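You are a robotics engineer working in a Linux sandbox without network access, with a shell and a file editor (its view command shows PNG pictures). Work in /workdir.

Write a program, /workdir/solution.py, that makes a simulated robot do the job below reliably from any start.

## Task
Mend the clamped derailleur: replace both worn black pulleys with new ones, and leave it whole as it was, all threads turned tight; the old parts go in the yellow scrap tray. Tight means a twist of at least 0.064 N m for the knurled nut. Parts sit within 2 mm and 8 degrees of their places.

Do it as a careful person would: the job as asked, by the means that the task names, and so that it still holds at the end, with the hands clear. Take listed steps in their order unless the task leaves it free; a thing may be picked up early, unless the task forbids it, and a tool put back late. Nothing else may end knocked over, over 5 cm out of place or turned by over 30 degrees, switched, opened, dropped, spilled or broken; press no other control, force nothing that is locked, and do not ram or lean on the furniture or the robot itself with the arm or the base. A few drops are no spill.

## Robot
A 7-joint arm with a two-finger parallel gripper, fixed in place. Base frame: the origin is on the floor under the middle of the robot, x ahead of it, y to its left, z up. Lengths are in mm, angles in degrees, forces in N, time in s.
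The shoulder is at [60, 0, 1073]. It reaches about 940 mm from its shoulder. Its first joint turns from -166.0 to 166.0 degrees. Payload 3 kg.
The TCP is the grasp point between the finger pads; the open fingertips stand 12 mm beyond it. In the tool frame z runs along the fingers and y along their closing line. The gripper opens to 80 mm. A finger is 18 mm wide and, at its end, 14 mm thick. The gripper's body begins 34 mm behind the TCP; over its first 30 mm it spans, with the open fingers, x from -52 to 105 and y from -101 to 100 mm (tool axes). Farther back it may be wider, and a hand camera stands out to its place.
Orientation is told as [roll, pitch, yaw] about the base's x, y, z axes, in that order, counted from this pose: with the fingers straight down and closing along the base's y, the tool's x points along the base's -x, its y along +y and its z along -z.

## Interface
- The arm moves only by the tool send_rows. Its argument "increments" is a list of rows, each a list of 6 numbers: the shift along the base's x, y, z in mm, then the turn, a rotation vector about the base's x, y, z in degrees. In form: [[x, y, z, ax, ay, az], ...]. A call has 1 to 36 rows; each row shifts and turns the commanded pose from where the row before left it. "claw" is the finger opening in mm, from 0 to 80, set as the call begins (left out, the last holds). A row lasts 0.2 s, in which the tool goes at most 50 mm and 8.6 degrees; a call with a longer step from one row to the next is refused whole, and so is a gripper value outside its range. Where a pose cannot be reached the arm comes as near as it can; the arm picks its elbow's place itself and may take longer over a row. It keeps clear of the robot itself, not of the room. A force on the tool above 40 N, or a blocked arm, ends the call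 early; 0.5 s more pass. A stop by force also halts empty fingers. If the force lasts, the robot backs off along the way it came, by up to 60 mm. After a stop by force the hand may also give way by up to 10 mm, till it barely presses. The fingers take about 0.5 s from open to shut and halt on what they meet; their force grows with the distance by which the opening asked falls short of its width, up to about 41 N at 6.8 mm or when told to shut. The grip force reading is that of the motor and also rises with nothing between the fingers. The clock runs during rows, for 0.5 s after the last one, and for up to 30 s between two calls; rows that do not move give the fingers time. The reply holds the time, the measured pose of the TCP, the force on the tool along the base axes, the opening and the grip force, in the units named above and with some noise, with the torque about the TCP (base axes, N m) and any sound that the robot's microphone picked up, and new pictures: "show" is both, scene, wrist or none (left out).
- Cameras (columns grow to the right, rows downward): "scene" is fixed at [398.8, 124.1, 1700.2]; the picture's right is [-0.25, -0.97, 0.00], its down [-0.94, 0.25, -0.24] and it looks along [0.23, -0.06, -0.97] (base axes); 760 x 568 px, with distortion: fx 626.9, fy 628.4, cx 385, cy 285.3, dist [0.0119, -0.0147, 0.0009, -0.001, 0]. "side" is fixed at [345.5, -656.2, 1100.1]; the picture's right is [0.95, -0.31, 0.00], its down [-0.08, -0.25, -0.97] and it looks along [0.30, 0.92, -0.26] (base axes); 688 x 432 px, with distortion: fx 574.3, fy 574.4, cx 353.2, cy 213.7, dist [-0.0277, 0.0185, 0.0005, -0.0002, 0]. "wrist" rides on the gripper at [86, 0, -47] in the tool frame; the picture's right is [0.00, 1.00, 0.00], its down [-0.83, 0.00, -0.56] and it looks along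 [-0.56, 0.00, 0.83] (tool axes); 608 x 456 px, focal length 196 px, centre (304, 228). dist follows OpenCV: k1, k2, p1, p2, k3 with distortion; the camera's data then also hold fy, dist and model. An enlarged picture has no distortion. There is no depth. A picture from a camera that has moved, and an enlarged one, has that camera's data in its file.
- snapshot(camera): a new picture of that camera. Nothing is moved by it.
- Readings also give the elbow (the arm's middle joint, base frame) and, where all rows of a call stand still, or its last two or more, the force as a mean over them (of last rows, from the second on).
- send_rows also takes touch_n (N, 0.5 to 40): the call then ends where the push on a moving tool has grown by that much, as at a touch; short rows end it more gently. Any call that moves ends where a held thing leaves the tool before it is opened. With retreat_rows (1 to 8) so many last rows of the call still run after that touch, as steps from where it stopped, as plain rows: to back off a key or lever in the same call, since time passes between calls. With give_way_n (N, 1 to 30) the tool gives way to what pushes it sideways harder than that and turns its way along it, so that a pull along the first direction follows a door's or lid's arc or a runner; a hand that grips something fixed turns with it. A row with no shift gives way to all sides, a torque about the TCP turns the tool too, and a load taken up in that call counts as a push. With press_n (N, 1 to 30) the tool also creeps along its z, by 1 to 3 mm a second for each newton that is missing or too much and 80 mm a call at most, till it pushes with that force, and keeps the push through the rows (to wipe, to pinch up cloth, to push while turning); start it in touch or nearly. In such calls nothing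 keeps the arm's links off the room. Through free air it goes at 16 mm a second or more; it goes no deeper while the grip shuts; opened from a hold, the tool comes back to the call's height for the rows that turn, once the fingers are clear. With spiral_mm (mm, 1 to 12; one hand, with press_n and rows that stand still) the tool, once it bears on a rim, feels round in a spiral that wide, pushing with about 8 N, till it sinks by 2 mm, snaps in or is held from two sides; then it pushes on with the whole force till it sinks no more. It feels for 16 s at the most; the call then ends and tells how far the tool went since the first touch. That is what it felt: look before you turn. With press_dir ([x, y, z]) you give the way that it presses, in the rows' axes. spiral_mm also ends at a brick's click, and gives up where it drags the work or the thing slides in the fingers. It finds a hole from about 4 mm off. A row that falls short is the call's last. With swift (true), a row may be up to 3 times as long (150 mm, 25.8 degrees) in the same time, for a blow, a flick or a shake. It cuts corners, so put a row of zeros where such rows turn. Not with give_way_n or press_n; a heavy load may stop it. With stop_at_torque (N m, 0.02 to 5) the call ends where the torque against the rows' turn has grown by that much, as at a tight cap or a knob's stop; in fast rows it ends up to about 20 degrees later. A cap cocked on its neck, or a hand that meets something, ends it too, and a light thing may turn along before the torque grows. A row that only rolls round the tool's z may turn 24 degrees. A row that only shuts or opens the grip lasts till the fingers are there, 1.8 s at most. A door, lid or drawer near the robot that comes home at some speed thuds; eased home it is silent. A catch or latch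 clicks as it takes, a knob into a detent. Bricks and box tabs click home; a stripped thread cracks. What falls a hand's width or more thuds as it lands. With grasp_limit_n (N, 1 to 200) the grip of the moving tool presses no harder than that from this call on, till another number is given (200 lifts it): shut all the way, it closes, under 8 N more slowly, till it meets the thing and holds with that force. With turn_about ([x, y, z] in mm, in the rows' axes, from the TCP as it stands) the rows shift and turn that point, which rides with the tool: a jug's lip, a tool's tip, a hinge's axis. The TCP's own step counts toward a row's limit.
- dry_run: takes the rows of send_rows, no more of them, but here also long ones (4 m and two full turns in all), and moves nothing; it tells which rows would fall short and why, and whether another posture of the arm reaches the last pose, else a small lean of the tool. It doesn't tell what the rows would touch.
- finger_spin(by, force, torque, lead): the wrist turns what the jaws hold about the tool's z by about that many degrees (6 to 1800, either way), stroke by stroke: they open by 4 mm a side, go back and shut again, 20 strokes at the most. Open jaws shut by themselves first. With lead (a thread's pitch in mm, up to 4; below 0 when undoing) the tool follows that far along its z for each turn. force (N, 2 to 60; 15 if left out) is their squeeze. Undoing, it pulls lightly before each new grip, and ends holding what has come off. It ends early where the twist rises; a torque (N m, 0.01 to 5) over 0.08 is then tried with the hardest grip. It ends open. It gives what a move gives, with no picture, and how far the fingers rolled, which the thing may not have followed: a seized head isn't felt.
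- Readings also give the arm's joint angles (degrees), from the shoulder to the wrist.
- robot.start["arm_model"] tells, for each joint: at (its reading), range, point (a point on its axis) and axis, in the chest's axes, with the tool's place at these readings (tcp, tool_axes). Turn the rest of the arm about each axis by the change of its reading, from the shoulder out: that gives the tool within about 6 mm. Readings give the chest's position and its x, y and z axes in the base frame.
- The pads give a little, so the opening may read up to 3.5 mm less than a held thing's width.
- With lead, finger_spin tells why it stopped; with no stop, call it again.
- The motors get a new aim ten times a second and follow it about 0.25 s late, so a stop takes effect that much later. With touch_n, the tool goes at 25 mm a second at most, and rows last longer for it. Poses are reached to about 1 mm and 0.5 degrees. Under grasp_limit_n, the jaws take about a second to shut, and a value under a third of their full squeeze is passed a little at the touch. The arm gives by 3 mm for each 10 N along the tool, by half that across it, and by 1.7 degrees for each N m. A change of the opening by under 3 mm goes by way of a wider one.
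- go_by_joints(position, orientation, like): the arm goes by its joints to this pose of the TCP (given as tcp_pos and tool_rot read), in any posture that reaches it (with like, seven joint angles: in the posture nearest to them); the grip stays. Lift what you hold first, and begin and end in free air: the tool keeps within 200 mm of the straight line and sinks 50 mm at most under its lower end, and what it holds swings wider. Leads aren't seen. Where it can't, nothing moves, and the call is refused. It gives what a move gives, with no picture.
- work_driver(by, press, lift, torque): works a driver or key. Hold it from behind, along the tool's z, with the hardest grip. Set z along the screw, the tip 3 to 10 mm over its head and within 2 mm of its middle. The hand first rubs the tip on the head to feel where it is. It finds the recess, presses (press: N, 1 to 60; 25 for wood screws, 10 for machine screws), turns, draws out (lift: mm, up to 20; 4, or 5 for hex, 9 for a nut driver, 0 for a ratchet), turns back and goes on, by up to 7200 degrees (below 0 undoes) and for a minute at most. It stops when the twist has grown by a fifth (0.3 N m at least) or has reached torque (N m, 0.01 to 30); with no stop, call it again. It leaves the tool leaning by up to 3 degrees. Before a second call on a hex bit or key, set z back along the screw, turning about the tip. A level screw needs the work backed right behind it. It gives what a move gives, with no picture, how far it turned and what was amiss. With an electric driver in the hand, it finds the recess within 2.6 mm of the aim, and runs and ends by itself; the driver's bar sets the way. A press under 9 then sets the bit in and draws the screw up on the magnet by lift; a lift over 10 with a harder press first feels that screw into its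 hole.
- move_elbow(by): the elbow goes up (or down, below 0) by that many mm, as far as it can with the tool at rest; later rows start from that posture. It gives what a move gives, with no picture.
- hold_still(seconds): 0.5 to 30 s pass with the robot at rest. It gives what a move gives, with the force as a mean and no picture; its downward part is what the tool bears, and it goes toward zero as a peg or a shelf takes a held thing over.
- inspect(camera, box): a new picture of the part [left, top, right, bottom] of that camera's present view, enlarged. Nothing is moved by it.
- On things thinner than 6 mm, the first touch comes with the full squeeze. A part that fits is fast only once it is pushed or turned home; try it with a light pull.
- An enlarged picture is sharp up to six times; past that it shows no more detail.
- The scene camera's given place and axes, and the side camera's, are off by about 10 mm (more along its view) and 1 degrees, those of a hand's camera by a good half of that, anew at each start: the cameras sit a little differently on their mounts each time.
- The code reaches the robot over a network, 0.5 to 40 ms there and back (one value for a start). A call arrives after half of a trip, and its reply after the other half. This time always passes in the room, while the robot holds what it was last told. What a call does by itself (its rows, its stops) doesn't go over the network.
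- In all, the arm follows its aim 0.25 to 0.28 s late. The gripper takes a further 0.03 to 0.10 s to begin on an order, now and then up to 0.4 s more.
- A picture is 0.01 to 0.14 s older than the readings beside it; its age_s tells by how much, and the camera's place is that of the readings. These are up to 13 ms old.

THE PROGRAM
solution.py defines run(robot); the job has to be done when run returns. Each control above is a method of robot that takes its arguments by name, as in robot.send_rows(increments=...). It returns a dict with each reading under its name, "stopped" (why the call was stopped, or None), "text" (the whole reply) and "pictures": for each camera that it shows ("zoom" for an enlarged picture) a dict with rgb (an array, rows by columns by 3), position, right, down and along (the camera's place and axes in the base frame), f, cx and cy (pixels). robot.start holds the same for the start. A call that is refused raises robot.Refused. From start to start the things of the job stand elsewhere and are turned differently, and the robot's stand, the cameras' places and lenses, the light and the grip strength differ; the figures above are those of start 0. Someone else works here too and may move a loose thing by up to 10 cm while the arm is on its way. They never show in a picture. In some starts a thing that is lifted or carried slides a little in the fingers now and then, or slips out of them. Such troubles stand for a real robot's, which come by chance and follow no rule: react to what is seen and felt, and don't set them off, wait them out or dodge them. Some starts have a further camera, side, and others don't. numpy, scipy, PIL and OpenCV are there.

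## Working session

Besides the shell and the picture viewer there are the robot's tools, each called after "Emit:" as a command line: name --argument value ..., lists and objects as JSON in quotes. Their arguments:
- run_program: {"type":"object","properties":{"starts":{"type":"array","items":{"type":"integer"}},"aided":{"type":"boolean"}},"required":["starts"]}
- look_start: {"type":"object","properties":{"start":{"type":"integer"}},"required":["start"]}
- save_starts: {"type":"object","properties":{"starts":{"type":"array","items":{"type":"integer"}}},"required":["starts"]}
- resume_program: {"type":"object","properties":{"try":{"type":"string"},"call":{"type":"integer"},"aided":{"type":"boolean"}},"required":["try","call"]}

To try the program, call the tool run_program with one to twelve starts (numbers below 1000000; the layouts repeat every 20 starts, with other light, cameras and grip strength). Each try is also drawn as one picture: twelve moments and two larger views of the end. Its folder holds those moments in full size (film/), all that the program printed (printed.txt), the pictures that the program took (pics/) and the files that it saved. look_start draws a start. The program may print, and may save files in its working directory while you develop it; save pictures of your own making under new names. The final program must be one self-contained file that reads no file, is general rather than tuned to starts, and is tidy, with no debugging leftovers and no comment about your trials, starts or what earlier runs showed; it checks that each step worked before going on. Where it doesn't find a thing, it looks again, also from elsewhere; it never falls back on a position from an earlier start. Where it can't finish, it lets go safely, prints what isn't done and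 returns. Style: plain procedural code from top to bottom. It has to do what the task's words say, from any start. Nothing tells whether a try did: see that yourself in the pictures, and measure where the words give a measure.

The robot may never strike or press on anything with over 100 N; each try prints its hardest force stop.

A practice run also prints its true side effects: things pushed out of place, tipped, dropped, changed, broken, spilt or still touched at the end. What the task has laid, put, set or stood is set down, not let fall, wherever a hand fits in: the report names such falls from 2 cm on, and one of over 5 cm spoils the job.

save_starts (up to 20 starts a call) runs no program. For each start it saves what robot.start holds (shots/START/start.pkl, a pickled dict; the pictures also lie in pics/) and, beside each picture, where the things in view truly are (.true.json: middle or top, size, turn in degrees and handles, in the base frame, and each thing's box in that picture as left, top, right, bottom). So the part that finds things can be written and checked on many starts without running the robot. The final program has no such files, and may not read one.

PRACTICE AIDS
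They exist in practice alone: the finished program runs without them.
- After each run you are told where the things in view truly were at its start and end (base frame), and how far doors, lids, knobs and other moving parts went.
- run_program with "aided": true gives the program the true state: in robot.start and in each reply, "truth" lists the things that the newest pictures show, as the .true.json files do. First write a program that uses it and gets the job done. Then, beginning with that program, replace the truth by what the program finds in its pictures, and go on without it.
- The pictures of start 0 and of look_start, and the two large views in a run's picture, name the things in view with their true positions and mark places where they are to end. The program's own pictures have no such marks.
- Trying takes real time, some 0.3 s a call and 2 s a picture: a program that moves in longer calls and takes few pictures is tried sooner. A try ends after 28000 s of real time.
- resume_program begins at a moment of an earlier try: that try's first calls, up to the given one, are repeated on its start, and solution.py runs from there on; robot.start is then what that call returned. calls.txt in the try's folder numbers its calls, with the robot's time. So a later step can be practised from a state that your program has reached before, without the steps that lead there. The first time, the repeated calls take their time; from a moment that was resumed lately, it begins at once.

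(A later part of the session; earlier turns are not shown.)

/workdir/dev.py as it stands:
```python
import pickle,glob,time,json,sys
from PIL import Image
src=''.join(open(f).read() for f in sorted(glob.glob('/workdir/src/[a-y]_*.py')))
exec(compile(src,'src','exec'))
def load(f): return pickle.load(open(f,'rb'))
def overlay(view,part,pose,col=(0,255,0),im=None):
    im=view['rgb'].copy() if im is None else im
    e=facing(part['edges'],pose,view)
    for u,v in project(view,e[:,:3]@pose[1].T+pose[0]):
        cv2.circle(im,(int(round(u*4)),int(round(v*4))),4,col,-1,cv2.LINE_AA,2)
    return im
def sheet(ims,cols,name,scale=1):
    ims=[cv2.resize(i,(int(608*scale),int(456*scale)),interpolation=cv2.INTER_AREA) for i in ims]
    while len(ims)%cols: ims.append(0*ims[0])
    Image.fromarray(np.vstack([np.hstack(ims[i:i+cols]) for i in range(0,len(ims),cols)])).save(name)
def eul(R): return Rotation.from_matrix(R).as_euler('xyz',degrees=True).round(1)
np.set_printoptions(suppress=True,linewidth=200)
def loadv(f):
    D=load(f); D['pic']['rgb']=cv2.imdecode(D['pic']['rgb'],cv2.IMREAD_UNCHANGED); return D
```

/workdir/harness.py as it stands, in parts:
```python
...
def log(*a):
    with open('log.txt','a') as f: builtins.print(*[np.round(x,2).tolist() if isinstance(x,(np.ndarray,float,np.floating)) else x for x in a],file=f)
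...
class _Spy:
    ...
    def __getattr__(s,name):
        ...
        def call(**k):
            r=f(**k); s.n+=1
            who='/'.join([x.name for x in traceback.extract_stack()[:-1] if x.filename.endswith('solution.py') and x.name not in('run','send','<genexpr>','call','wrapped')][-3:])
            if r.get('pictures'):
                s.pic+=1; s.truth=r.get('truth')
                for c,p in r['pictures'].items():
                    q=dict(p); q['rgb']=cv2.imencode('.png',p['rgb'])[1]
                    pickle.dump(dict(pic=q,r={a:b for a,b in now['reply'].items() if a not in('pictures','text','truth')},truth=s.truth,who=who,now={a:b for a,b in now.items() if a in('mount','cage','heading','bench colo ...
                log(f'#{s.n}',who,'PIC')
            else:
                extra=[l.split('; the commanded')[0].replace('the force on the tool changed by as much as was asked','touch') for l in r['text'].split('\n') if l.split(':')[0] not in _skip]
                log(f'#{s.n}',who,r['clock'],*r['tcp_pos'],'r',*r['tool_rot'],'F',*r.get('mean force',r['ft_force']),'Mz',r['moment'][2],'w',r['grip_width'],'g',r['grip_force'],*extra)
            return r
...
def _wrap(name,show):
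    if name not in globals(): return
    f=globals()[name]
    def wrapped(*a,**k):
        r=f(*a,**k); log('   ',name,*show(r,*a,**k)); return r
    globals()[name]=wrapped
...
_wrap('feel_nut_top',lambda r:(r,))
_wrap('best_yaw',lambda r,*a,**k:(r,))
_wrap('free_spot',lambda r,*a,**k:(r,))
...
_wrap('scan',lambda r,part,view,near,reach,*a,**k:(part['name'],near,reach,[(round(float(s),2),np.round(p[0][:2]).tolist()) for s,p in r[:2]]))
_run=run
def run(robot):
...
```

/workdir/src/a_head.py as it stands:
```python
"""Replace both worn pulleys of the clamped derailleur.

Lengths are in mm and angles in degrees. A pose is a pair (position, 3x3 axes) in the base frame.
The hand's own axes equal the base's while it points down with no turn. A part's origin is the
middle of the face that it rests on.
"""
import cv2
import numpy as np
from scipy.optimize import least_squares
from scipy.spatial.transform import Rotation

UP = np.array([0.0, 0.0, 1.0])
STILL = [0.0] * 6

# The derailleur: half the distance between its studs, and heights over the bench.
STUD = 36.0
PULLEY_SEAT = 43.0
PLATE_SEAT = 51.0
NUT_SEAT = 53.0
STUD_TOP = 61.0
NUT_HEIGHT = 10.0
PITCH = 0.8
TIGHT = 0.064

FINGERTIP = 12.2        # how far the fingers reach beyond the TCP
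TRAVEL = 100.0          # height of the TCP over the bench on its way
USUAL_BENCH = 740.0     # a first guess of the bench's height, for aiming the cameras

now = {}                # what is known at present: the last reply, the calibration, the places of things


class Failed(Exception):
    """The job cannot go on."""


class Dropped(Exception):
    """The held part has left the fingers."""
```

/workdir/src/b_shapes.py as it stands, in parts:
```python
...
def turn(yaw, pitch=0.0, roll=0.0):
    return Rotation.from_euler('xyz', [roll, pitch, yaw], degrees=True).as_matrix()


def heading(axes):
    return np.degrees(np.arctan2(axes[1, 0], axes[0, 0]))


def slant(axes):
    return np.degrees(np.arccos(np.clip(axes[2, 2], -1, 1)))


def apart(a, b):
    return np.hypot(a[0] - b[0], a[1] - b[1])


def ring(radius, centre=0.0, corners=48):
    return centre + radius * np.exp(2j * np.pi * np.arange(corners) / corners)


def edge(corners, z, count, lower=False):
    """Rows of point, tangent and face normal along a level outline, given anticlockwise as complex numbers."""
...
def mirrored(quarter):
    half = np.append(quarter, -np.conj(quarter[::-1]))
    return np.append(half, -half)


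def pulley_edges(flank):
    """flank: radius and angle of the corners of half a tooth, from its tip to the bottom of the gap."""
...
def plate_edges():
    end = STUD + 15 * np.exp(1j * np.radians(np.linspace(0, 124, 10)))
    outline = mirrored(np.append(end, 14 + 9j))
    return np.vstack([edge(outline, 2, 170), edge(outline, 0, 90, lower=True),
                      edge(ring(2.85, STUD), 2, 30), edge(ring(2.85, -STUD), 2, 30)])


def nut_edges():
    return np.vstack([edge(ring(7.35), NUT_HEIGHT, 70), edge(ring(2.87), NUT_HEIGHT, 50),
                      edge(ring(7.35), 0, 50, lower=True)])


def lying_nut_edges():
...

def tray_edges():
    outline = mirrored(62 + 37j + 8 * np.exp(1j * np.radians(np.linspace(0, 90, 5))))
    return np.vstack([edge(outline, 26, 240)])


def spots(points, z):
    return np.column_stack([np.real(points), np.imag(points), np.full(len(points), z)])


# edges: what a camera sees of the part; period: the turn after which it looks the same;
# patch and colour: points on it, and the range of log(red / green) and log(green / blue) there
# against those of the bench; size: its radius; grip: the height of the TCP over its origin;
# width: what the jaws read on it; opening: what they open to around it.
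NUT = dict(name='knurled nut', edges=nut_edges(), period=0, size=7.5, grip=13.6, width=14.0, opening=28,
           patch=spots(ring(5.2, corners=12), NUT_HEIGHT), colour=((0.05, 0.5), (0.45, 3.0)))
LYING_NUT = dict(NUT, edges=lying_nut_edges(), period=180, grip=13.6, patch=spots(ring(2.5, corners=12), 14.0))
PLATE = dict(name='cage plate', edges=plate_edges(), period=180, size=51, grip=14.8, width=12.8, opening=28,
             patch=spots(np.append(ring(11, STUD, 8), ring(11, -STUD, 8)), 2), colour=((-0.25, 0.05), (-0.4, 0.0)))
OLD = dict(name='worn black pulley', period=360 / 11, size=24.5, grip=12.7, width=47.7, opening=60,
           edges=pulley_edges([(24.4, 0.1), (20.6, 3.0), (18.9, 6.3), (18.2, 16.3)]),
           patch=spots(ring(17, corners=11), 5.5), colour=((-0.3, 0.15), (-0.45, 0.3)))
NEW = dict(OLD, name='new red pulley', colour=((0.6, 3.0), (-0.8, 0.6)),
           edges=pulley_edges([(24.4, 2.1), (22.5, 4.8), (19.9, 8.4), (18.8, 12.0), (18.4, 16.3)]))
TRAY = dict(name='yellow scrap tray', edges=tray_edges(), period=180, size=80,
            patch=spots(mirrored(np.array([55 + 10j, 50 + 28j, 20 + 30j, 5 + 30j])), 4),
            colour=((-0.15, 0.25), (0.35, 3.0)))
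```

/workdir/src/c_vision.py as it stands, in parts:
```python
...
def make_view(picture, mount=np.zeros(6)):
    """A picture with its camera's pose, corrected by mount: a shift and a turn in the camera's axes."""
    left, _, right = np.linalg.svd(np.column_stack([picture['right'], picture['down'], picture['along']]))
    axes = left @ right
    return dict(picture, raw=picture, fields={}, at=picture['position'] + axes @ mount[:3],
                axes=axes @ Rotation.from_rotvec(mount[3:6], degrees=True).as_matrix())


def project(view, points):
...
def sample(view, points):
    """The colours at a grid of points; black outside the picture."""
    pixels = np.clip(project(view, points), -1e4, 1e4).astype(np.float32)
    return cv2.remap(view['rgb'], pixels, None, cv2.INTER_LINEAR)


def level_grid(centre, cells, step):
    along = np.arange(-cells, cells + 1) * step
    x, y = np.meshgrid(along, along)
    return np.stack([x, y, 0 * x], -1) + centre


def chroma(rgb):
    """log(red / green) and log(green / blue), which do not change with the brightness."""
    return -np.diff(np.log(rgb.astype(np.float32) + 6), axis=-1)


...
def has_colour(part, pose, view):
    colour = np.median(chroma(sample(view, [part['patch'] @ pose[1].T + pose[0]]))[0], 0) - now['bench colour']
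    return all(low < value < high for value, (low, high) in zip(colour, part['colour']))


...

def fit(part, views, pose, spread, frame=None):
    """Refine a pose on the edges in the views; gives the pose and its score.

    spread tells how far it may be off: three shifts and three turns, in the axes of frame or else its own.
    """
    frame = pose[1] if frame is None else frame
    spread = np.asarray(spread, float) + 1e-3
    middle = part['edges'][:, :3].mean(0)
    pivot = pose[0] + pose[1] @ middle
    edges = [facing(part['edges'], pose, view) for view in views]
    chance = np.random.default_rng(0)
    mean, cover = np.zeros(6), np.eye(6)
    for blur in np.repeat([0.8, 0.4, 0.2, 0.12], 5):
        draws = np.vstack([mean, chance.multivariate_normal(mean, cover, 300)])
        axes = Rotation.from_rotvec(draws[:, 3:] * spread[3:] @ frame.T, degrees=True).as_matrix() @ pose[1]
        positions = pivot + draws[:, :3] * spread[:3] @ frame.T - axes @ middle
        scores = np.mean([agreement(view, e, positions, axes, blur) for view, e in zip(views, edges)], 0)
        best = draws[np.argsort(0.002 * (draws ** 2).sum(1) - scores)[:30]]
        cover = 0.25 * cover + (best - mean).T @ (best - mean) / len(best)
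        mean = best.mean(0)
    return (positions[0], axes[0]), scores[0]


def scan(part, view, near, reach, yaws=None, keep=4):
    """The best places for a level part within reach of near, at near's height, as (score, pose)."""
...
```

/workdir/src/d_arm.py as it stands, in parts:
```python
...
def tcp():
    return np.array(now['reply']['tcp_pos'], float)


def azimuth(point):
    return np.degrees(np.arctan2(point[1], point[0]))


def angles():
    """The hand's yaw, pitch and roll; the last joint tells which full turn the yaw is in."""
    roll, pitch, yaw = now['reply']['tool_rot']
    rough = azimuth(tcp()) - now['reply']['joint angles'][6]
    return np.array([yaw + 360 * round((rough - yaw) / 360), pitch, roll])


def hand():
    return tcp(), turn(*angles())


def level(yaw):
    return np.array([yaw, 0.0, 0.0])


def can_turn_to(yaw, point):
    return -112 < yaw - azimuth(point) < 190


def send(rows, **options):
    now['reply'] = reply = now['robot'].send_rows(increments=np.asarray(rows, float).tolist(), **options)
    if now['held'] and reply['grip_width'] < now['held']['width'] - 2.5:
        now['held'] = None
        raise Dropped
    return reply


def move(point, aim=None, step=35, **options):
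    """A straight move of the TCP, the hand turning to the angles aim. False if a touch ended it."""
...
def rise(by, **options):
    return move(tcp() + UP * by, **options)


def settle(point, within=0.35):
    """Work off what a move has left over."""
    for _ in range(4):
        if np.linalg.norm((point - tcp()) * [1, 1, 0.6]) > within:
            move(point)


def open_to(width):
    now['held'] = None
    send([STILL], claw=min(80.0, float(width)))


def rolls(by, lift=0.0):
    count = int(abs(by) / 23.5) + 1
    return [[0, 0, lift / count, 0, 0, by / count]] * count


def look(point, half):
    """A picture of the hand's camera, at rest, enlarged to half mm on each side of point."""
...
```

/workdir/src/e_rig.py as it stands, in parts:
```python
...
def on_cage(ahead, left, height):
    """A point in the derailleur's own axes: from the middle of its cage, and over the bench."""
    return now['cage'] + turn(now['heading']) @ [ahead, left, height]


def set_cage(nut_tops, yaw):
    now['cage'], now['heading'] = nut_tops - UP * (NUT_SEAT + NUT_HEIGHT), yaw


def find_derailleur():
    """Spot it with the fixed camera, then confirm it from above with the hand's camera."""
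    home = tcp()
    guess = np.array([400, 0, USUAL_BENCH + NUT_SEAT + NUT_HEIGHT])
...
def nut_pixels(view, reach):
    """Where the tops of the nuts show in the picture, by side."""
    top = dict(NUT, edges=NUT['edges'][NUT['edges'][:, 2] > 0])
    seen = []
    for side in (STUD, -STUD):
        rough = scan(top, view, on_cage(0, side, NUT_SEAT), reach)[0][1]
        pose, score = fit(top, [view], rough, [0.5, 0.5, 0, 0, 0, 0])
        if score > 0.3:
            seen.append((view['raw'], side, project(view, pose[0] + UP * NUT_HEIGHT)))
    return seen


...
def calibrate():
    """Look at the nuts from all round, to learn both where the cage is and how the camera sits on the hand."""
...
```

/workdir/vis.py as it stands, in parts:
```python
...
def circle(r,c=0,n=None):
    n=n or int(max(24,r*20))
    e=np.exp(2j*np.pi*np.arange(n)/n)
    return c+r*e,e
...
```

```bash
cd /workdir && python3 - <<'EOF'
s=open('src/b_shapes.py').read()
s=s.replace("""    return np.vstack([edge(ring(7.35), NUT_HEIGHT, 70), edge(ring(2.87), NUT_HEIGHT, 50),
                      edge(ring(7.35), 0, 50, lower=True)])""","""    return np.vstack([edge(ring(7.5), NUT_HEIGHT, 70), edge(ring(2.87), NUT_HEIGHT, 50),
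                      edge(ring(7.45), 0.15, 50, lower=True)])""")
a=s.index('# edges: what a camera')
s=s[:a]+'''# edges: what a camera sees of the part; period: the turn after which it looks the same;
# patch and colour: points on it, and the ranges of its chroma there against that of the bench;
# size: its radius; grip: the height of the TCP over its origin; below: how far the fingers may reach past it;
# width: what the jaws read on it; opening: what they open to around it.
NUT = dict(name='knurled nut', edges=nut_edges(), period=0, size=7.5, grip=13.4, below=0, width=14.0, opening=28,
           patch=spots(ring(5.2, corners=12), NUT_HEIGHT), colour=((0.05, 0.5), (0.35, 3.0)))
LYING_NUT = dict(NUT, edges=lying_nut_edges(), period=180, patch=spots(ring(3.5, corners=12), 13.5))
PLATE = dict(name='cage plate', edges=plate_edges(), period=180, size=51, grip=14.7, below=0, width=12.8, opening=28,
             patch=spots(np.append(ring(11, STUD, 8), ring(11, -STUD, 8)), 2), colour=((-0.25, 0.08), (-0.4, 0.03)))
OLD = dict(name='worn black pulley', period=360 / 11, size=24.5, grip=12.8, below=3.5, width=47.7, opening=60,
           edges=pulley_edges([(24.4, 0.1), (20.6, 3.0), (18.9, 6.3), (18.2, 16.3)]),
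           patch=spots(ring(17, corners=11), 5.5), colour=((-0.3, 0.25), (-0.45, 0.4)))
NEW = dict(OLD, name='new red pulley', colour=((0.5, 3.0), (-0.8, 0.6)),
           edges=pulley_edges([(24.4, 2.1), (22.5, 4.8), (19.9, 8.4), (18.8, 12.0), (18.4, 16.3)]))
TRAY = dict(name='yellow scrap tray', edges=edge(tray_rim(45, 70, 8), TRAY_HEIGHT, 240), period=180, size=80,
            walls=edge(tray_rim(*TRAY_INSIDE, 4), TRAY_HEIGHT, 120),
            patch=spots(tray_rim(34, 58, 12), 4), colour=((-0.15, 0.3), (0.3, 3.0)))


'''
a=s.index('def tray_edges'); b=s.index('def spots')
s=s[:a]+'''def tray_rim(across, along, radius):
    return mirrored(along - radius + 1j * (across - radius) + radius * np.exp(1j * np.linspace(0, np.pi / 2, 5)))


'''+s[b:]
open('src/b_shapes.py','w').write(s)
s=open('src/a_head.py').read()
a=s.index('FINGERTIP =')
b=s.index('now = {}')
s=s[:a].rstrip()+'''

TRAY_INSIDE = (41.0, 66.0)
TRAY_FLOOR = 4.0
TRAY_HEIGHT = 26.0

FINGERTIP = 12.5        # how far the fingers reach beyond the TCP
TRAVEL = 92.0           # height of the TCP over the bench on its way
USUAL_BENCH = 740.0     # a first guess of the bench's height, for aiming the cameras
SURE = 0.36             # the score from which a part counts as seen

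'''+s[b:]
open('src/a_head.py','w').write(s)
s=open('src/c_vision.py').read()
s=s.replace('''def fit(part, views, pose, spread, frame=None):
    """Refine a pose on the edges in the views; gives the pose and its score.

    spread tells how far it may be off: three shifts and three turns, in the axes of frame or else its own.
    """
    frame = pose[1] if frame is None else frame
    spread = np.asarray(spread, float) + 1e-3
''','''def sight_axes(view, point):
    """Axes whose z runs along the line of sight to a point."""
    ray = (point - view['at']) / np.linalg.norm(point - view['at'])
    side = np.cross(view['axes'][:, 1], ray)
    side /= np.linalg.norm(side)
    return np.column_stack([side, np.cross(ray, side), ray])


def fit(part, views, pose, across, along, tilt):
    """Refine a pose on the edges in the views; gives the pose and its score.

    It may be off by about so many mm across and along the first view's line of sight, and by tilt degrees.
    """
    frame = sight_axes(views[0], pose[0])
    spread = np.array([across, across, along, tilt, tilt, tilt]) + 1e-3
''')
open('src/c_vision.py','w').write(s)
s=open('src/e_rig.py').read()
s=s.replace("fit(top, [view], rough, [0.5, 0.5, 0, 0, 0, 0])","fit(top, [view], rough, 0.5, 1, 0)")
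s=s.replace("""    now['cage'], now['heading'] = nut_tops - UP * (NUT_SEAT + NUT_HEIGHT), yaw
""","""    now['cage'], now['heading'] = nut_tops - UP * (NUT_SEAT + NUT_HEIGHT), yaw


def over_bench(point, height):
    return np.array([point[0], point[1], now['cage'][2] + height])
""")
open('src/e_rig.py','w').write(s)
EOF
cat > src/f_room.py <<'EOF'
# ---------------------------------------------------------------- room for the hand

def tidy(mask, operation, cells):
    return cv2.morphologyEx(mask.astype(np.uint8), operation, np.ones((cells, cells))) > 0


def blobs(mask, least):
    """The connected parts of a mask with at least so many cells, the largest first."""
    count, labels = cv2.connectedComponents(mask.astype(np.uint8), connectivity=4)
    parts = sorted((labels == label for label in range(1, count)), key=np.count_nonzero, reverse=True)
    return [part for part in parts if part.sum() >= least]


def survey():
    """Map the free bench and what stands on and around it; note roughly where the tray and the new pulleys are."""
    move(on_cage(-110, 0, 280), level(now['heading']), claw=0)
    view = look(on_cage(0, 0, 0), 1000)
    grid = level_grid(on_cage(-40, 0, 0), 130, 3.0)
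    ahead, left, _ = np.moveaxis((grid - now['cage']) @ turn(now['heading']), -1, 0)
    rgb = sample(view, grid)
    seen = tidy(rgb.any(-1), cv2.MORPH_ERODE, 5)
    front = seen & (np.abs(ahead + 150) < 100) & (np.abs(left) < 180)
    colour, light = chroma(cv2.GaussianBlur(rgb, (0, 0), 1)), np.log(rgb.sum(-1) + 20.0)
    now['bench colour'] = np.median(colour[front], 0)
    colour, light = colour - now['bench colour'], light - np.median(light[front])
    plain = seen & (np.abs(colour).max(-1) < 0.045) & (np.abs(colour.sum(-1)) < 0.05) & (np.abs(light) < 0.6)
    bench = max(blobs(tidy(plain, cv2.MORPH_OPEN, 5), 1), key=lambda part: (part & front).sum(), default=None)
    if bench is None:
        raise Failed('no free bench was seen')

    cage = (np.abs(ahead - 35) < 85) & (np.abs(left) < 85)
    yellow = blobs(tidy(colour[..., 1] > 0.3, cv2.MORPH_CLOSE, 5) & seen, 500)[:1]
    red = blobs(tidy(colour[..., 0] > 0.5, cv2.MORPH_CLOSE, 9) & seen, 110)[:2]
    board = np.zeros_like(bench)
    if red:
        ends = [grid[part].mean(0) for part in red]
        line = np.abs((grid - np.mean(ends, 0)) @ turn(azimuth(ends[-1] - ends[0])))
        board = (line[..., 0] < 68) & (line[..., 1] < 150) & ~bench
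    tray = tidy(yellow[0], cv2.MORPH_DILATE, 9) if yellow else np.zeros_like(bench)
    other = tidy(seen & ~(bench | cage | board | tray), cv2.MORPH_OPEN, 7)
    walls = tidy(other & (colour.sum(-1) < 0.06), cv2.MORPH_OPEN, 7)
    heights = np.select([walls, other, board & ~tray], [1000, 120, 10], 0)
    heights[1::2], heights[:, 1::2] = 0, 0
    links = [(0, side * STUD, STUD_TOP) for side in (1, -1)]
    links += [(p.real, p.imag, PULLEY_SEAT) for side in (-1, 0, 1) for p in ring(15, side * STUD * 1j, 10)]
    links += [(p.real, p.imag, 55) for middle in np.linspace(24 + 22j, 60 - 28j, 5) for p in ring(11, middle, 8)]
    now['fixed'] = np.vstack([(grid + heights[..., None] * UP)[heights > 0], [on_cage(*link) for link in links]])
    room = 3.0 * cv2.distanceTransform(np.pad(bench, 1).astype(np.uint8), cv2.DIST_L2, 5)[1:-1, 1:-1]
    now['free'] = grid[::3, ::3].reshape(-1, 3), room[::3, ::3].ravel()

    for keys, part, masks, height in ((['tray'], TRAY, yellow, 0), (['left new', 'right new'], NEW, red, 18)):
        places = [grid[mask].mean(0) for mask in masks] + [on_cage(-60, 0, 0)] * 2
        for key, place in zip(keys, places):
            towards = (view['at'] - place) * (height + 12) / (view['at'] - place)[2]
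            now['things'][key] = part, (over_bench(place + towards, height), np.eye(3))


def obstacles(but=None):
    """The tops of all that the hand must keep clear of."""
    tops = [part.get('walls', part['edges'])[::2, :3] @ pose[1].T + pose[0]
            for key, (part, pose) in now['things'].items() if key not in (but, now['carried'])]
    return np.vstack(tops + [now['fixed']])


def clearance(tops, point, aim, opening):
    """The least gap between the hand and these tops; a gap at the fingers counts fourfold."""
    tops = tops[(np.abs(tops[:, :2] - point[:2]).max(1) < 170) & (tops[:, 2] > point[2] - FINGERTIP + 1.5)] - point
    tops[:, 2] = np.minimum(tops[:, 2], 150)
    x, y, z = (tops @ turn(*aim)).T
    least = 50.0
    for back, front, right, left, bottom, weight in (
            (9, 9, opening / 2 + 15, opening / 2 + 15, -50, 4),     # fingertips
            (11, 11, opening / 2 + 26, opening / 2 + 26, 19, 4),    # knuckles
            (32, 32, 101, 101, 34, 1),                              # body
            (105, 52, 18, 18, 34, 1),                               # camera
            (45, 80, 80, 45, 95, 1)):                               # wrist
        gaps = np.max([-back - x, x - front, -right - y, y - left, bottom - z], 0)
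        least = min(least, weight * gaps.min(initial=50))
    return least


def travel(point, aim):
    """Go up, across and down to a point, turning the hand where there is room for that."""
    height = max(point[2], now['cage'][2] + TRAVEL)
    if tcp()[2] < height - 3:
        rise(height - tcp()[2], step=15)
    old, aim, tops = now['aim'], np.asarray(aim, float), obstacles()
    here, there, middle = tcp(), np.append(point[:2], height), np.append(on_cage(-60, 0, 0)[:2], height)

    def merit(legs):
        poses = np.array([np.append(here, old)] + [np.append(*leg) for leg in legs])
        gap = min(clearance(tops, pose[:3], pose[3:], now['reply']['grip_width'])
                  for a, b in zip(poses, poses[1:]) for pose in np.linspace(a, b, 12))
        return min(gap, 15) - len(legs)

    legs = max([[(there, aim)], [(here, aim), (there, aim)], [(there, old), (there, aim)],
                [(middle, old), (middle, aim), (there, aim)]], key=merit)
    for leg in legs + [(point, aim)] * bool(point[2] < height - 1):
        if not move(*leg, step=25 if now['carried'] else 35):
            raise Failed('the way of the hand was blocked')


def hover(point, height):
    """Bring the camera over a point, as near as the hand has room."""
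    tops = obstacles()
    for share in np.linspace(0, 1, 9):
        spot = over_bench(point + (on_cage(-60, 0, 0) - point) * share, height)
        aim = level(np.clip(now['aim'][0], azimuth(spot) - 110, azimuth(spot) + 185))
        if np.hypot(*spot[:2]) < 840 and clearance(tops, spot, aim, 60) > 12:
            break
    travel(spot, aim)


def free_spot(part, aim):
    """A place on the bare bench, near the derailleur, where the hand can set this part down."""
    places, room = now['free']
    places = places[room > part['size'] + 22]
    tops = obstacles()
    for place in places[np.argsort(np.linalg.norm(places - on_cage(-130, 0, 0), axis=1))]:
        if (np.hypot(*(tops - place)[:, :2].T).min() > part['size'] + 30 and can_turn_to(aim[0], place)
                and clearance(tops, place + UP * part['grip'], aim, part['opening']) > 15):
            return place
    raise Failed('there is no room on the bench for the ' + part['name'])


EOF
cat > src/g_find.py <<'EOF'
# ---------------------------------------------------------------- finding loose parts

def is_another(key, pose, view):
    """Whether what shows at this pose is the other part of the same kind."""
    part = now['things'][key][0]
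    ray = sight_axes(view, pose[0] + UP * 5)[:, 2]
    return any(np.linalg.norm(np.cross(place[0] - pose[0], ray)) < 0.3 * part['size'] + 4
               for name, (other, place) in now['things'].items() if name != key and other['name'] == part['name'])


def candidates(key, view, near, reach, heights):
    """What could be this part in the picture, the likeliest first, as (shape, pose)."""
    part = now['things'][key][0]
    shapes = (NUT, LYING_NUT) if part['name'] == NUT['name'] else (part,)
    found = [(score, shape, pose) for shape in shapes for height in heights
             for score, pose in scan(shape, view, over_bench(near, height), reach)
             if score > 0.17 and has_colour(shape, pose, view) and not is_another(key, pose, view)]
    return [entry[1:] for entry in sorted(found, key=lambda entry: -entry[0])]


def look_closely(key, near, reach):
    """Note the part's pose if it is within reach of near; gives the picture that shows it."""
    hover(near, max(TRAVEL, near[2] - now['cage'][2] + 2 * now['things'][key][0]['size']))
    view = look(near + UP * 5, now['things'][key][0]['size'] + reach + 8)
    fits = [(fit(shape, [view], pose, 1, 4, 4), shape)
            for shape, pose in candidates(key, view, near, reach, [near[2] - now['cage'][2]])[:2]]
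    if fits:
        (pose, score), shape = max(fits, key=lambda entry: entry[0][1])
        if score > SURE:
            now['things'][key] = shape, pose
            return view
    return None


def find(key):
    """Look for a part where it was last, then from higher up around there, then all over the bench."""
    part, (last, _) = now['things'][key]
    view = look_closely(key, last, 25 if part is TRAY else 14)
    if view:
        return view
    around = [on_cage(ahead, left, 0) for ahead in (-230, -70, 90) for left in (-170, 0, 150)]
    for middle in [last] + sorted(around, key=lambda point: apart(point, last)):
        hover(middle, 190)
        wide = look(over_bench(middle, 10), 125 + part['size'])
        tried = []
        for shape, pose in candidates(key, wide, middle, 120, [0] if part is TRAY else [2, 16, 50]):
            if len(tried) < 3 and all(apart(pose[0], other) > 15 for other in tried):
                tried.append(pose[0])
                pose, score = fit(shape, [wide], pose, 1, 12, 6)
                view = score > 0.25 and look_closely(key, pose[0], 20)
                if view:
                    return view
    raise Failed('the ' + part['name'] + ' was not found')


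EOF
cat > src/h_handle.py <<'EOF'
# ---------------------------------------------------------------- picking and placing

def leaning(normal, yaw):
    """The angles of a hand with this yaw whose z runs along normal."""
    x, y, z = normal @ turn(yaw)
    return np.array([yaw, np.degrees(np.arctan2(x, z)), -np.degrees(np.arcsin(y))])


def best_aim(key, point, aims, opening):
    """Of these angles for the hand at point, those with the most room and the least turning."""
    tops = obstacles(but=key)
    return max((aim for aim in aims if can_turn_to(aim[0], point)),
               key=lambda aim: min(clearance(tops, point, aim, opening), 25) - 0.03 * abs(aim[0] - now['aim'][0]))


def grip_yaws(key):
    """The yaws at which the jaws meet the part well; on the derailleur they close across the cage."""
    part, pose = now['things'][key]
    if part is not PLATE and min(apart(pose[0], on_cage(0, side, 0)) for side in (STUD, -STUD)) < 3:
        return now['heading'] + np.array([-90, 90])
    step = {0: 10, 180: 180}.get(part['period'], part['period'] / 2)
    return heading(pose[1]) + (0 if step == 180 else 90) + step * np.arange(-round(540 / step), round(540 / step))


def take_hold(key):
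    """Note that the jaws, just shut, hold this part where it was seen."""
    part, pose = now['things'][key]
    position, axes = hand()
    now['grip'] = (pose[0] - position) @ axes * [1, 0, 1], axes.T @ pose[1]
    now['carried'] = key


def pick(key, attempt):
    """Find the part, look again from just over it, grip it and lift it. False if that did not work."""
    first = find(key)
    part, pose = now['things'][key]
    normal = pose[1][:, 2] if slant(pose[1]) > 5 and part is not LYING_NUT else UP
    aims = [leaning(normal, yaw) for yaw in grip_yaws(key)]
    if part is LYING_NUT:
        aims = [aim + [0, -12, 0] for aim in aims]
    opening = part['opening'] - (4 if attempt % 2 else 0)
    aim = best_aim(key, pose[0] + normal * part['grip'], aims, opening)
    open_to(opening)
    travel(pose[0] + normal * (part['grip'] + 38), aim)
    second = look(pose[0] + UP * 5, part['size'] + 12)
    pose = fit(part, [first, second], pose, 0.5, 3, 3)[0]
    if fit(part, [second], pose, 0.3, 0.3, 1)[1] < SURE:
        return False
    now['things'][key] = part, pose
    if part['period'] == 180:
        aim[0] += (heading(pose[1]) - aim[0] + 90) % 180 - 90

    point = pose[0] + normal * (part['grip'] + (1.5 if part is LYING_NUT else 0))
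    move(point + normal * 18, aim)
    settle(point + normal * 18, 0.6)
    below = part['below'] if pose[0][2] > now['cage'][2] + 14 else 0
    if move(point - normal * below, step=4, touch_n=5):
        settle(point - normal * below)
    elif (tcp() - point) @ normal < 2.5:
        rise(0.4)
    else:
        move(point + normal * 38)
        return False
    send([STILL], claw=0)
    if abs(now['reply']['grip_width'] - part['width']) > 2.0:
        open_to(opening)
        move(point + normal * 38)
        return False
    take_hold(key)
    return move(tcp() + normal * 24, step=4, touch_n=12) or let_go(key)


def let_go(key):
    """Open the jaws just enough, and draw the hand straight up."""
    part = now['things'][key][0]
    now['things'][key] = part, held_pose()
    open_to(now['reply']['grip_width'] + 7)
    rise(30, step=15)
    return False


def held_pose():
    position, axes = hand()
    return position + axes @ now['grip'][0], axes @ now['grip'][1]


def measure_grip():
    """See how the part lies in the jaws now, as it may have slid."""
    part = now['things'][now['carried']][0]
    view = look(held_pose()[0] + UP * 4, part['size'] + 12)
    expected = held_pose()
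    pose, score = fit(part, [view], expected, 0.4, 0.3, 1.5)
    if score < 0.42:
        yaws = heading(expected[1]) + np.array([-4, 0, 4]) if part is PLATE else None
        rough = [entry for drop in (0, 4) for entry in scan(part, view, expected[0] - UP * drop, 14, yaws, keep=2)]
        rough = [entry[1] for entry in sorted(rough, key=lambda entry: -entry[0])[:3]]
        pose, score = max([(pose, score)] + [fit(part, [view], start, 1, 4, 6) for start in rough],
                          key=lambda entry: entry[1])
    if score > 0.25:
        position, axes = hand()
        now['grip'] = (pose[0] - position) @ axes, axes.T @ pose[1]


def carriage(yaw):
    """The angles that hold the part level at this yaw of the hand, and the way from its origin to the TCP then."""
    x, y, z = now['grip'][1][:, 2]
    aim = np.array([yaw, -np.degrees(np.arcsin(x)), np.degrees(np.arctan2(y, z))])
    if slant(now['grip'][1]) < 1.5:
        aim = level(yaw)
    return aim, -turn(*aim) @ now['grip'][0]


def set_down(key, place, yaw, slack):
    """Lower the held part till it or the fingers touch, and let go if that is within slack mm over place."""
    aim, offset = carriage(yaw)
    travel(place + offset + UP * 45, aim)
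    measure_grip()
    aim, offset = carriage(yaw)
    point = place + offset + UP * max(0, FINGERTIP - offset[2])
    move(point + UP * 32, aim)
    settle(point + UP * 32, 0.7)
    if move(point + UP * 7, step=5, touch_n=4):
        move(point - UP * 5, step=2, touch_n=2.5)
    if tcp()[2] - point[2] > slack:
        rise(35, step=10)
        return False
    let_go(key)
    return True


def park(key):
    """Set the held part down on the bench; a place that turns out to be taken is not tried again."""
    part = now['things'][key][0]
    yaw = now['heading'] + 90
    place = free_spot(part, level(yaw))
    if not set_down(key, place, yaw, 3):
        now['fixed'] = np.vstack([now['fixed'], place + UP * 25])
        return False
    find(key)
    return True


def stand_up(key):
    """Tip a nut that was picked up lying on its side back onto its face."""
    tops = obstacles()
    aims = [np.array([now['heading'] + yaw, 42, 0]) for yaw in (0, 90, -90, 180)]
    place = free_spot(dict(NUT, size=25), level(now['heading'] + 90))
    aim = max((aim for aim in aims if can_turn_to(aim[0], place)),
              key=lambda aim: min(clearance(tops, place + UP * 12, aim, 20), 25) - 0.03 * abs(aim[0] - now['aim'][0]))
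    travel(place + UP * 60, level(aim[0]))
    move(place + UP * 40, aim)
    move(place + UP * 3, step=3, touch_n=2.5)
    let_go(key)
    now['things'][key] = NUT, (place, np.eye(3))
    move(tcp() + UP * 30, level(aim[0]))


def in_tray(key):
    tray = now['things']['tray'][1]
    along, across, up = (now['things'][key][1][0] - tray[0]) @ tray[1]
    return abs(across) < TRAY_INSIDE[0] - 18 and abs(along) < TRAY_INSIDE[1] - 18 and up < TRAY_HEIGHT - 8


def tray_spot(key):
    """The place in the tray and the hand's yaw that leave room for the hand and for the other pulley."""
    position, axes = now['things']['tray'][1]
    others = [pose[0] for name, (part, pose) in now['things'].items() if part is OLD and name != key and in_tray(name)]
    tops = obstacles()
    tops = tops[(np.abs(tops[:, :2] - position[:2]).max(1) < 200) & (tops[:, 2] > position[2] + 18)]
    choices = []
    for along in (-27, -24, -20, -12, 0, 12, 20, 24, 27):
        for across in (-9, 0, 9):
            place = position + axes @ [along, across, TRAY_FLOOR]
            spread = min([apart(place, other) for other in others] + [50]) if others else 2 * abs(along)
            for yaw in heading(axes) + np.arange(-360, 400, 7.5):
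                if can_turn_to(yaw, place):
                    gap = clearance(tops, place + UP * FINGERTIP, level(yaw), OLD['width'] + 7)
                    merit = 3 * min(gap, 4) + 0.5 * min(gap, 12) + 0.5 * spread - 0.01 * abs(yaw - now['aim'][0])
                    choices.append((merit, place, yaw))
    return max(choices, key=lambda choice: choice[0])[1:]


def scrap(key):
    """Lay the held pulley in the tray, and see that it is there."""
    find('tray')
    if not set_down(key, *tray_spot(key), 12):
        return False
    find(key)
    return in_tray(key)


def slip_on(key, left, seat, slack):
    """Lower the held part onto its stud or studs, feeling for the hole if it catches. True once it is down."""
    part = now['things'][key][0]
    place = on_cage(0, left, seat)
    above = on_cage(0, left, STUD_TOP + 7)
    yaw = min((now['heading'] + side for side in ((90,) if part is NUT else (90, -90))
               if can_turn_to(now['heading'] + side, place)), key=lambda yaw: abs(yaw - now['aim'][0]))
    aim, offset = carriage(yaw)
    travel(above + offset + UP * 8, aim)
    for spiral in (3, 4, 5):
        measure_grip()
        aim, offset = carriage(yaw - ((heading(now['grip'][1]) + 90) % 180 - 90 if part is PLATE else 0))
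        move(above + offset, aim)
        settle(above + offset, 0.3)
        move(place + offset - UP * 1.5, step=2, touch_n=4)
        if held_pose()[0][2] - place[2] > slack:
            send([STILL] * 2, press_n=6, spiral_mm=spiral, press_dir=[0, 0, -1])
        if held_pose()[0][2] - place[2] <= slack:
            return True
        rise(above[2] + offset[2] + 4 - tcp()[2], step=4)
    return False


def sits(key, left, seat):
    """Whether the part is seen in its place on the derailleur."""
    now['things'][key] = now['things'][key][0], (on_cage(0, left, seat), now['things'][key][1][1])
    first = find(key)
    part, pose = now['things'][key]
    if apart(pose[0], on_cage(0, left, 0)) > 8:
        return False
    move(on_cage(45, left, TRAVEL + 20), level(now['heading']))
    pose = fit(part, [first, look(pose[0] + UP * 5, part['size'] + 12)], pose, 0.5, 3, 3)[0]
    now['things'][key] = part, pose
    return np.linalg.norm(pose[0] - on_cage(0, left, seat)) < 2 and slant(pose[1]) < 5


def mount(key, left, seat):
    """Fit the held pulley or plate; one that will not go on is set down, to be gripped anew."""
    if not slip_on(key, left, seat, 2.5 + now['things'][key][0]['below']):
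        park(key)
        return False
    let_go(key)
    return sits(key, left, seat)


EOF
cat > src/i_thread.py <<'EOF'
# ---------------------------------------------------------------- threads

def strokes(left, start, by, height, feed):
    """Quarter turns of a nut from the yaw start: yields their number each time that the jaws have shut on it.

    The open jaws swing only between the diagonals, where they are clear of the block on the plate.
    height(n) is the TCP's height over the bench for stroke n, and feed(n) how far it moves up during it.
    """
    shift = np.zeros(3)
    for number in range(40):
        if number:
            send([STILL, np.append(shift, [0, 0, 0])] + rolls(now['heading'] + start - angles()[0]), claw=21)
        shift = (on_cage(0, left, height(number)) - tcp()) * 0.6
        shift[2] += height(number + 1) - height(number) - feed(number)
        send([STILL] + rolls(by, feed(number)) + [STILL] * 2 * (feed(number) > 1), claw=0)
        now['aim'] = level(now['heading'] + start + by)
        yield number


def unscrew(key, left):
    """Turn a nut off its stud, trying it with a light pull once it is nearly off; ends holding it."""
    rise_per_stroke = PITCH / 4
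    last = int((STUD_TOP - NUT_SEAT - 3) / rise_per_stroke)
    point = on_cage(0, left, NUT_SEAT + NUT['grip'] + 0.3)
    open_to(21)
    travel(point + UP * 25, level(now['heading'] + 45))
    settle(point + UP * 25, 0.6)
    move(point, step=5, touch_n=5)
    settle(point)

    def height(number):
        return NUT_SEAT + NUT['grip'] + 0.3 + rise_per_stroke * max(0, min(number, last) - 3)

    for number in strokes(left, 45, 90, height, lambda number: 3.2 if number >= last - 3 else rise_per_stroke):
        lifted = tcp()[2] - on_cage(0, left, height(number))[2]
        if number == 0 and abs(now['reply']['grip_width'] - NUT['width']) > 2:
            break
        if number >= last - 3 and lifted > 2 and now['reply']['mean force'][2] > -1.5:
            now['things'][key] = NUT, (on_cage(0, left, STUD_TOP - 3 + lifted), np.eye(3))
            return take_hold(key)
    raise Failed('a nut does not come off')


def twist():
    """The torque with which the nut resists the shut jaws, as a mean of several readings."""
    return np.mean([send([STILL])['moment'][2] for _ in range(4)])


def screw_on(key, left):
    """Start the held nut on its stud, run it down and tighten it till the jaws slip on the knurl."""
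    if not slip_on(key, left, STUD_TOP - 3, 1.3):
        park(key)
        return False
    now['carried'] = None
    send(rolls(-45, -1.2))
    first = tcp()[2] - now['cage'][2]
    open_to(21)
    move(on_cage(0, left, first), level(now['heading'] + 135), step=5)

    def height(number):
        return max(NUT_SEAT + NUT['grip'] + 0.6, min(first, STUD_TOP + 9.5) - number * PITCH / 4)

    tight = False
    for number in strokes(left, 135, -90, height, lambda number: -1.2 if number < 4 else -0.45):
        tight = now['reply']['moment'][2] > 0.7 * TIGHT and twist() > 1.15 * TIGHT
        if tight or now['reply']['grip_width'] < NUT['width'] - 3:
            break
    open_to(21)
    rise(25, step=15)
    if sits(key, left, NUT_SEAT):
        if not tight:
            raise Failed('a nut is down, but does not get tight')
        return True
    if tight and apart(now['things'][key][1][0], on_cage(0, left, 0)) < 3:
        unscrew(key, left)
    return False


EOF
cat > src/j_job.py <<'EOF'
# ---------------------------------------------------------------- the job

def bring(key, put, *where):
    """Pick a part up and put it in its place; again, if it is dropped or is not seen there afterwards."""
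    for attempt in range(8):
        try:
            if now['carried'] or pick(key, attempt):
                if now['things'][key][0] is LYING_NUT:
                    stand_up(key)
                elif put(key, *where):
                    return
        except Dropped:
            print('The', now['things'][key][0]['name'], 'slipped out of the fingers; looking for it.')
            now['things'][key] = now['things'][key][0], (over_bench(tcp(), 0), np.eye(3))
            open_to(now['things'][key][0]['opening'])
    raise Failed('the ' + now['things'][key][0]['name'] + ' could not be put in its place')


def take_stock():
    """Find the derailleur, the tray and the new pulleys."""
    picture, (position, axes) = now['reply']['pictures']['wrist'], hand()
    now['camera'] = dict(picture, position=(picture['position'] - position) @ axes,
                         **{name: picture[name] @ axes for name in ('right', 'down', 'along')})
    find_derailleur()
    calibrate()
    across = turn(now['heading'] + 90)
    now['things']['plate'] = PLATE, (on_cage(0, 0, PLATE_SEAT), across)
    for side, left in SIDES:
        now['things'][side + ' nut'] = NUT, (on_cage(0, left, NUT_SEAT), across)
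        now['things'][side + ' old'] = OLD, (on_cage(0, left, PULLEY_SEAT), across)
    survey()
    find('tray')


def withdraw():
    """Set down what the hand still holds, and take the hand clear."""
    try:
        if now['carried']:
            park(now['carried'])
    except (Failed, Dropped):
        pass
    if not now['carried']:
        open_to(now['reply']['grip_width'] + 7)
    rise(max(0.0, now.get('cage', tcp())[2] + 200 - tcp()[2]), touch_n=15)


def run(robot):
    now.clear()
    now.update(robot=robot, reply=robot.start, mount=np.zeros(6), things={}, carried=None)
    now['aim'] = angles()
    steps = ['find the parts', 'take the nuts off', 'take the plate off', 'scrap the worn pulleys',
             'fit the new pulleys', 'put the plate back', 'screw the nuts on and tighten them', 'check the tray']
    try:
        take_stock()
        steps.pop(0)

        for side, left in SIDES:
            unscrew(side + ' nut', left)
            bring(side + ' nut', park)
        steps.pop(0)

        bring('plate', park)
        steps.pop(0)

        for side, _ in SIDES:
            bring(side + ' old', scrap)
        steps.pop(0)

        for side, left in SIDES:
            bring(side + ' new', mount, left, PULLEY_SEAT)
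        steps.pop(0)

        bring('plate', mount, 0, PLATE_SEAT)
        steps.pop(0)

        for side, left in SIDES:
            bring(side + ' nut', screw_on, left)
        steps.pop(0)

        find('tray')
        for side, _ in SIDES:
            find(side + ' old')
            if not in_tray(side + ' old'):
                bring(side + ' old', scrap)
        print('Done: new pulleys fitted, both nuts tight, worn pulleys in the tray.')
    except (Failed, robot.Refused) as error:
        print('Stopped: %s. Not done: %s.' % (error, '; '.join(steps)))
    withdraw()
EOF
python3 - <<'EOF'
s=open('/workdir/src/d_arm.py').read()
s=s.replace("""    if now['held'] and reply['grip_width'] < now['held']['width'] - 2.5:
        now['held'] = None""","""    if now['carried'] and reply['grip_width'] < now['things'][now['carried']][0]['width'] - 2.5:
        now['carried'] = None""").replace("now['held'] = None","now['carried'] = None")
open('/workdir/src/d_arm.py','w').write(s)
s=open('/workdir/src/a_head.py').read()
s=s.replace("STUD = 36.0\n","STUD = 36.0\nSIDES = (('left', STUD), ('right', -STUD))\n")
open('/workdir/src/a_head.py','w').write(s)
s=open('/workdir/harness.py').read()
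s=s.replace("_wrap('best_yaw'","_wrap('best_aim'").replace("'grip','aim')","'grip','aim','carried')").replace("_run=run","""_wrap('twist',lambda r:(r,))
_wrap('sits',lambda r,key,left,seat:(key,r,now['things'][key][1][0]-on_cage(0,left,seat),slant(now['things'][key][1][1])))
def _dump(r,*a):
    pickle.dump({k:v for k,v in now.items() if k not in('robot','reply')},open('state.pkl','wb')); return [(k,np.round(v[1][0]).tolist()) for k,v in now['things'].items()]
_wrap('survey',_dump)
def print(*a): builtins.print(*a); log('PRINT',*a)
_run=run""")
open('/workdir/harness.py','w').write(s)
EOF
./build.sh
cat > t17.py <<'EOF'
from dev import *
ims=[]
L=[(f'runs/011_start{s}',) for s in (1,3,9,12,15,18)]
for (d,) in L:
    Ds=[loadv(f) for f in sorted(glob.glob(d+'/v*.pkl'))]; D=Ds[-7]
    now.clear(); now.update(load(d+'/cal.pkl')); now.update(things={},carried=None,aim=level(now['heading']+90))
    v=make_view(D['pic'],now['mount'])
    globals().update(); import dev
    dev.move=lambda *a,**k:True; dev.look=lambda *a:v
    t0=time.time(); survey(); t1=time.time()
    tr=D['truth']
    print(d,[(k,p[1][0].round()) for k,p in now['things'].items()],[t.get('centre') for t in tr if t['name'] in('new red pulley','yellow scrap tray')],len(now['fixed']),round(t1-t0,1))
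    T=[t for t in tr if t['name']=='yellow scrap tray' and 'centre' in t][0]
    now['things']['tray']=TRAY,(np.array([*T['centre'][:2],740.]),turn(T['yaw']+90))
    im=v['rgb'].copy()
    for p in now['fixed']:
        u,w=project(v,[*p[:2],740]); hh=p[2]-740
        cv2.circle(im,(int(u),int(w)),1,(255,0,0) if hh>500 else (255,160,0) if hh>100 else (0,0,255) if hh<20 else (255,255,255),-1)
    for key,part in (('a',NUT),('b',NUT),('c',PLATE)):
        pl=free_spot(part,now['aim']); now['things'][key]=part,(pl,turn(now['heading']+90)); overlay(v,part,now['things'][key][1],im=im)
    for key in ('o1','o2'):
        t0=time.time(); pl,yaw=tray_spot(key); now['things'][key]=OLD,(pl,np.eye(3)); overlay(v,OLD,now['things'][key][1],im=im)
        tops=obstacles(key)
        print('    tray',((pl-now['things']['tray'][1][0])@now['things']['tray'][1][1]).round(),round(yaw-now['heading']),round(clearance(tops[tops[:,2]>758],pl+UP*12.5,level(yaw),54.7),1),round(time.time()-t0,1))
    for key in ('left new','right new'):
        p=now['things'][key][1][0]+UP*10; a=best_aim(key,p,[level(y) for y in grip_yaws(key)],60); print('    red',round(a[0]-now['heading']),round(clearance(obstacles(key),p,a,60),1))
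    ims.append(im)
sheet(ims,3,'pics/m9.png',.85)
EOF
python3 t17.py | sed 's/array//g'
```

```text
1130 solution.py
runs/011_start1 [('tray', ([664., 354., 740.])), ('left new', ([543.,  95., 758.])), ('right new', ([541.,  22., 758.]))] [[544.0, 93.0, 762.0], [543.0, 17.0, 762.0], None, [658.0, 350.0, 753.0]] 6934 0.1
    tray [20. -9.  4.] 90 8.2 0.9
    tray [-20.  -9.   4.] 90 4.8 0.9
    red 57 27.9
    red 74 1.5
runs/011_start3 [('tray', ([714., 355., 740.])), ('left new', ([549.,  22., 758.])), ('right new', ([555.,  95., 758.]))] [[554.0, 92.0, 762.0], [548.0, 16.0, 762.0], None, [708.0, 350.0, 753.0]] 7107 0.1
    tray [20. -9.  4.] 90 8.0 0.9
    tray [-20.  -9.   4.] 90 4.8 1.3
    red 172 8.1
    red 73 29.6
runs/011_start9 [('tray', ([272., 708., 740.])), ('left new', ([391., 415., 758.])), ('right new', ([342., 470., 758.]))] [[345.0, 467.0, 762.0], [395.0, 410.0, 762.0], None, [272.0, 700.0, 756.0]] 7279 0.1Traceback (most recent call last):
  File "/workdir/t17.py", line 20, in <module>
    pl=free_spot(part,now['aim']); now['things'][key]=part,(pl,turn(now['heading']+90)); overlay(v,part,now['things'][key][1],im=im)
  File "src", line 616, in free_spot
dev.Failed: there is no room on the bench for the cage plate
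```

View /workdir/pics/m9.png

```text
The path /workdir/pics/m9.png does not exist. Please provide a valid path.
```

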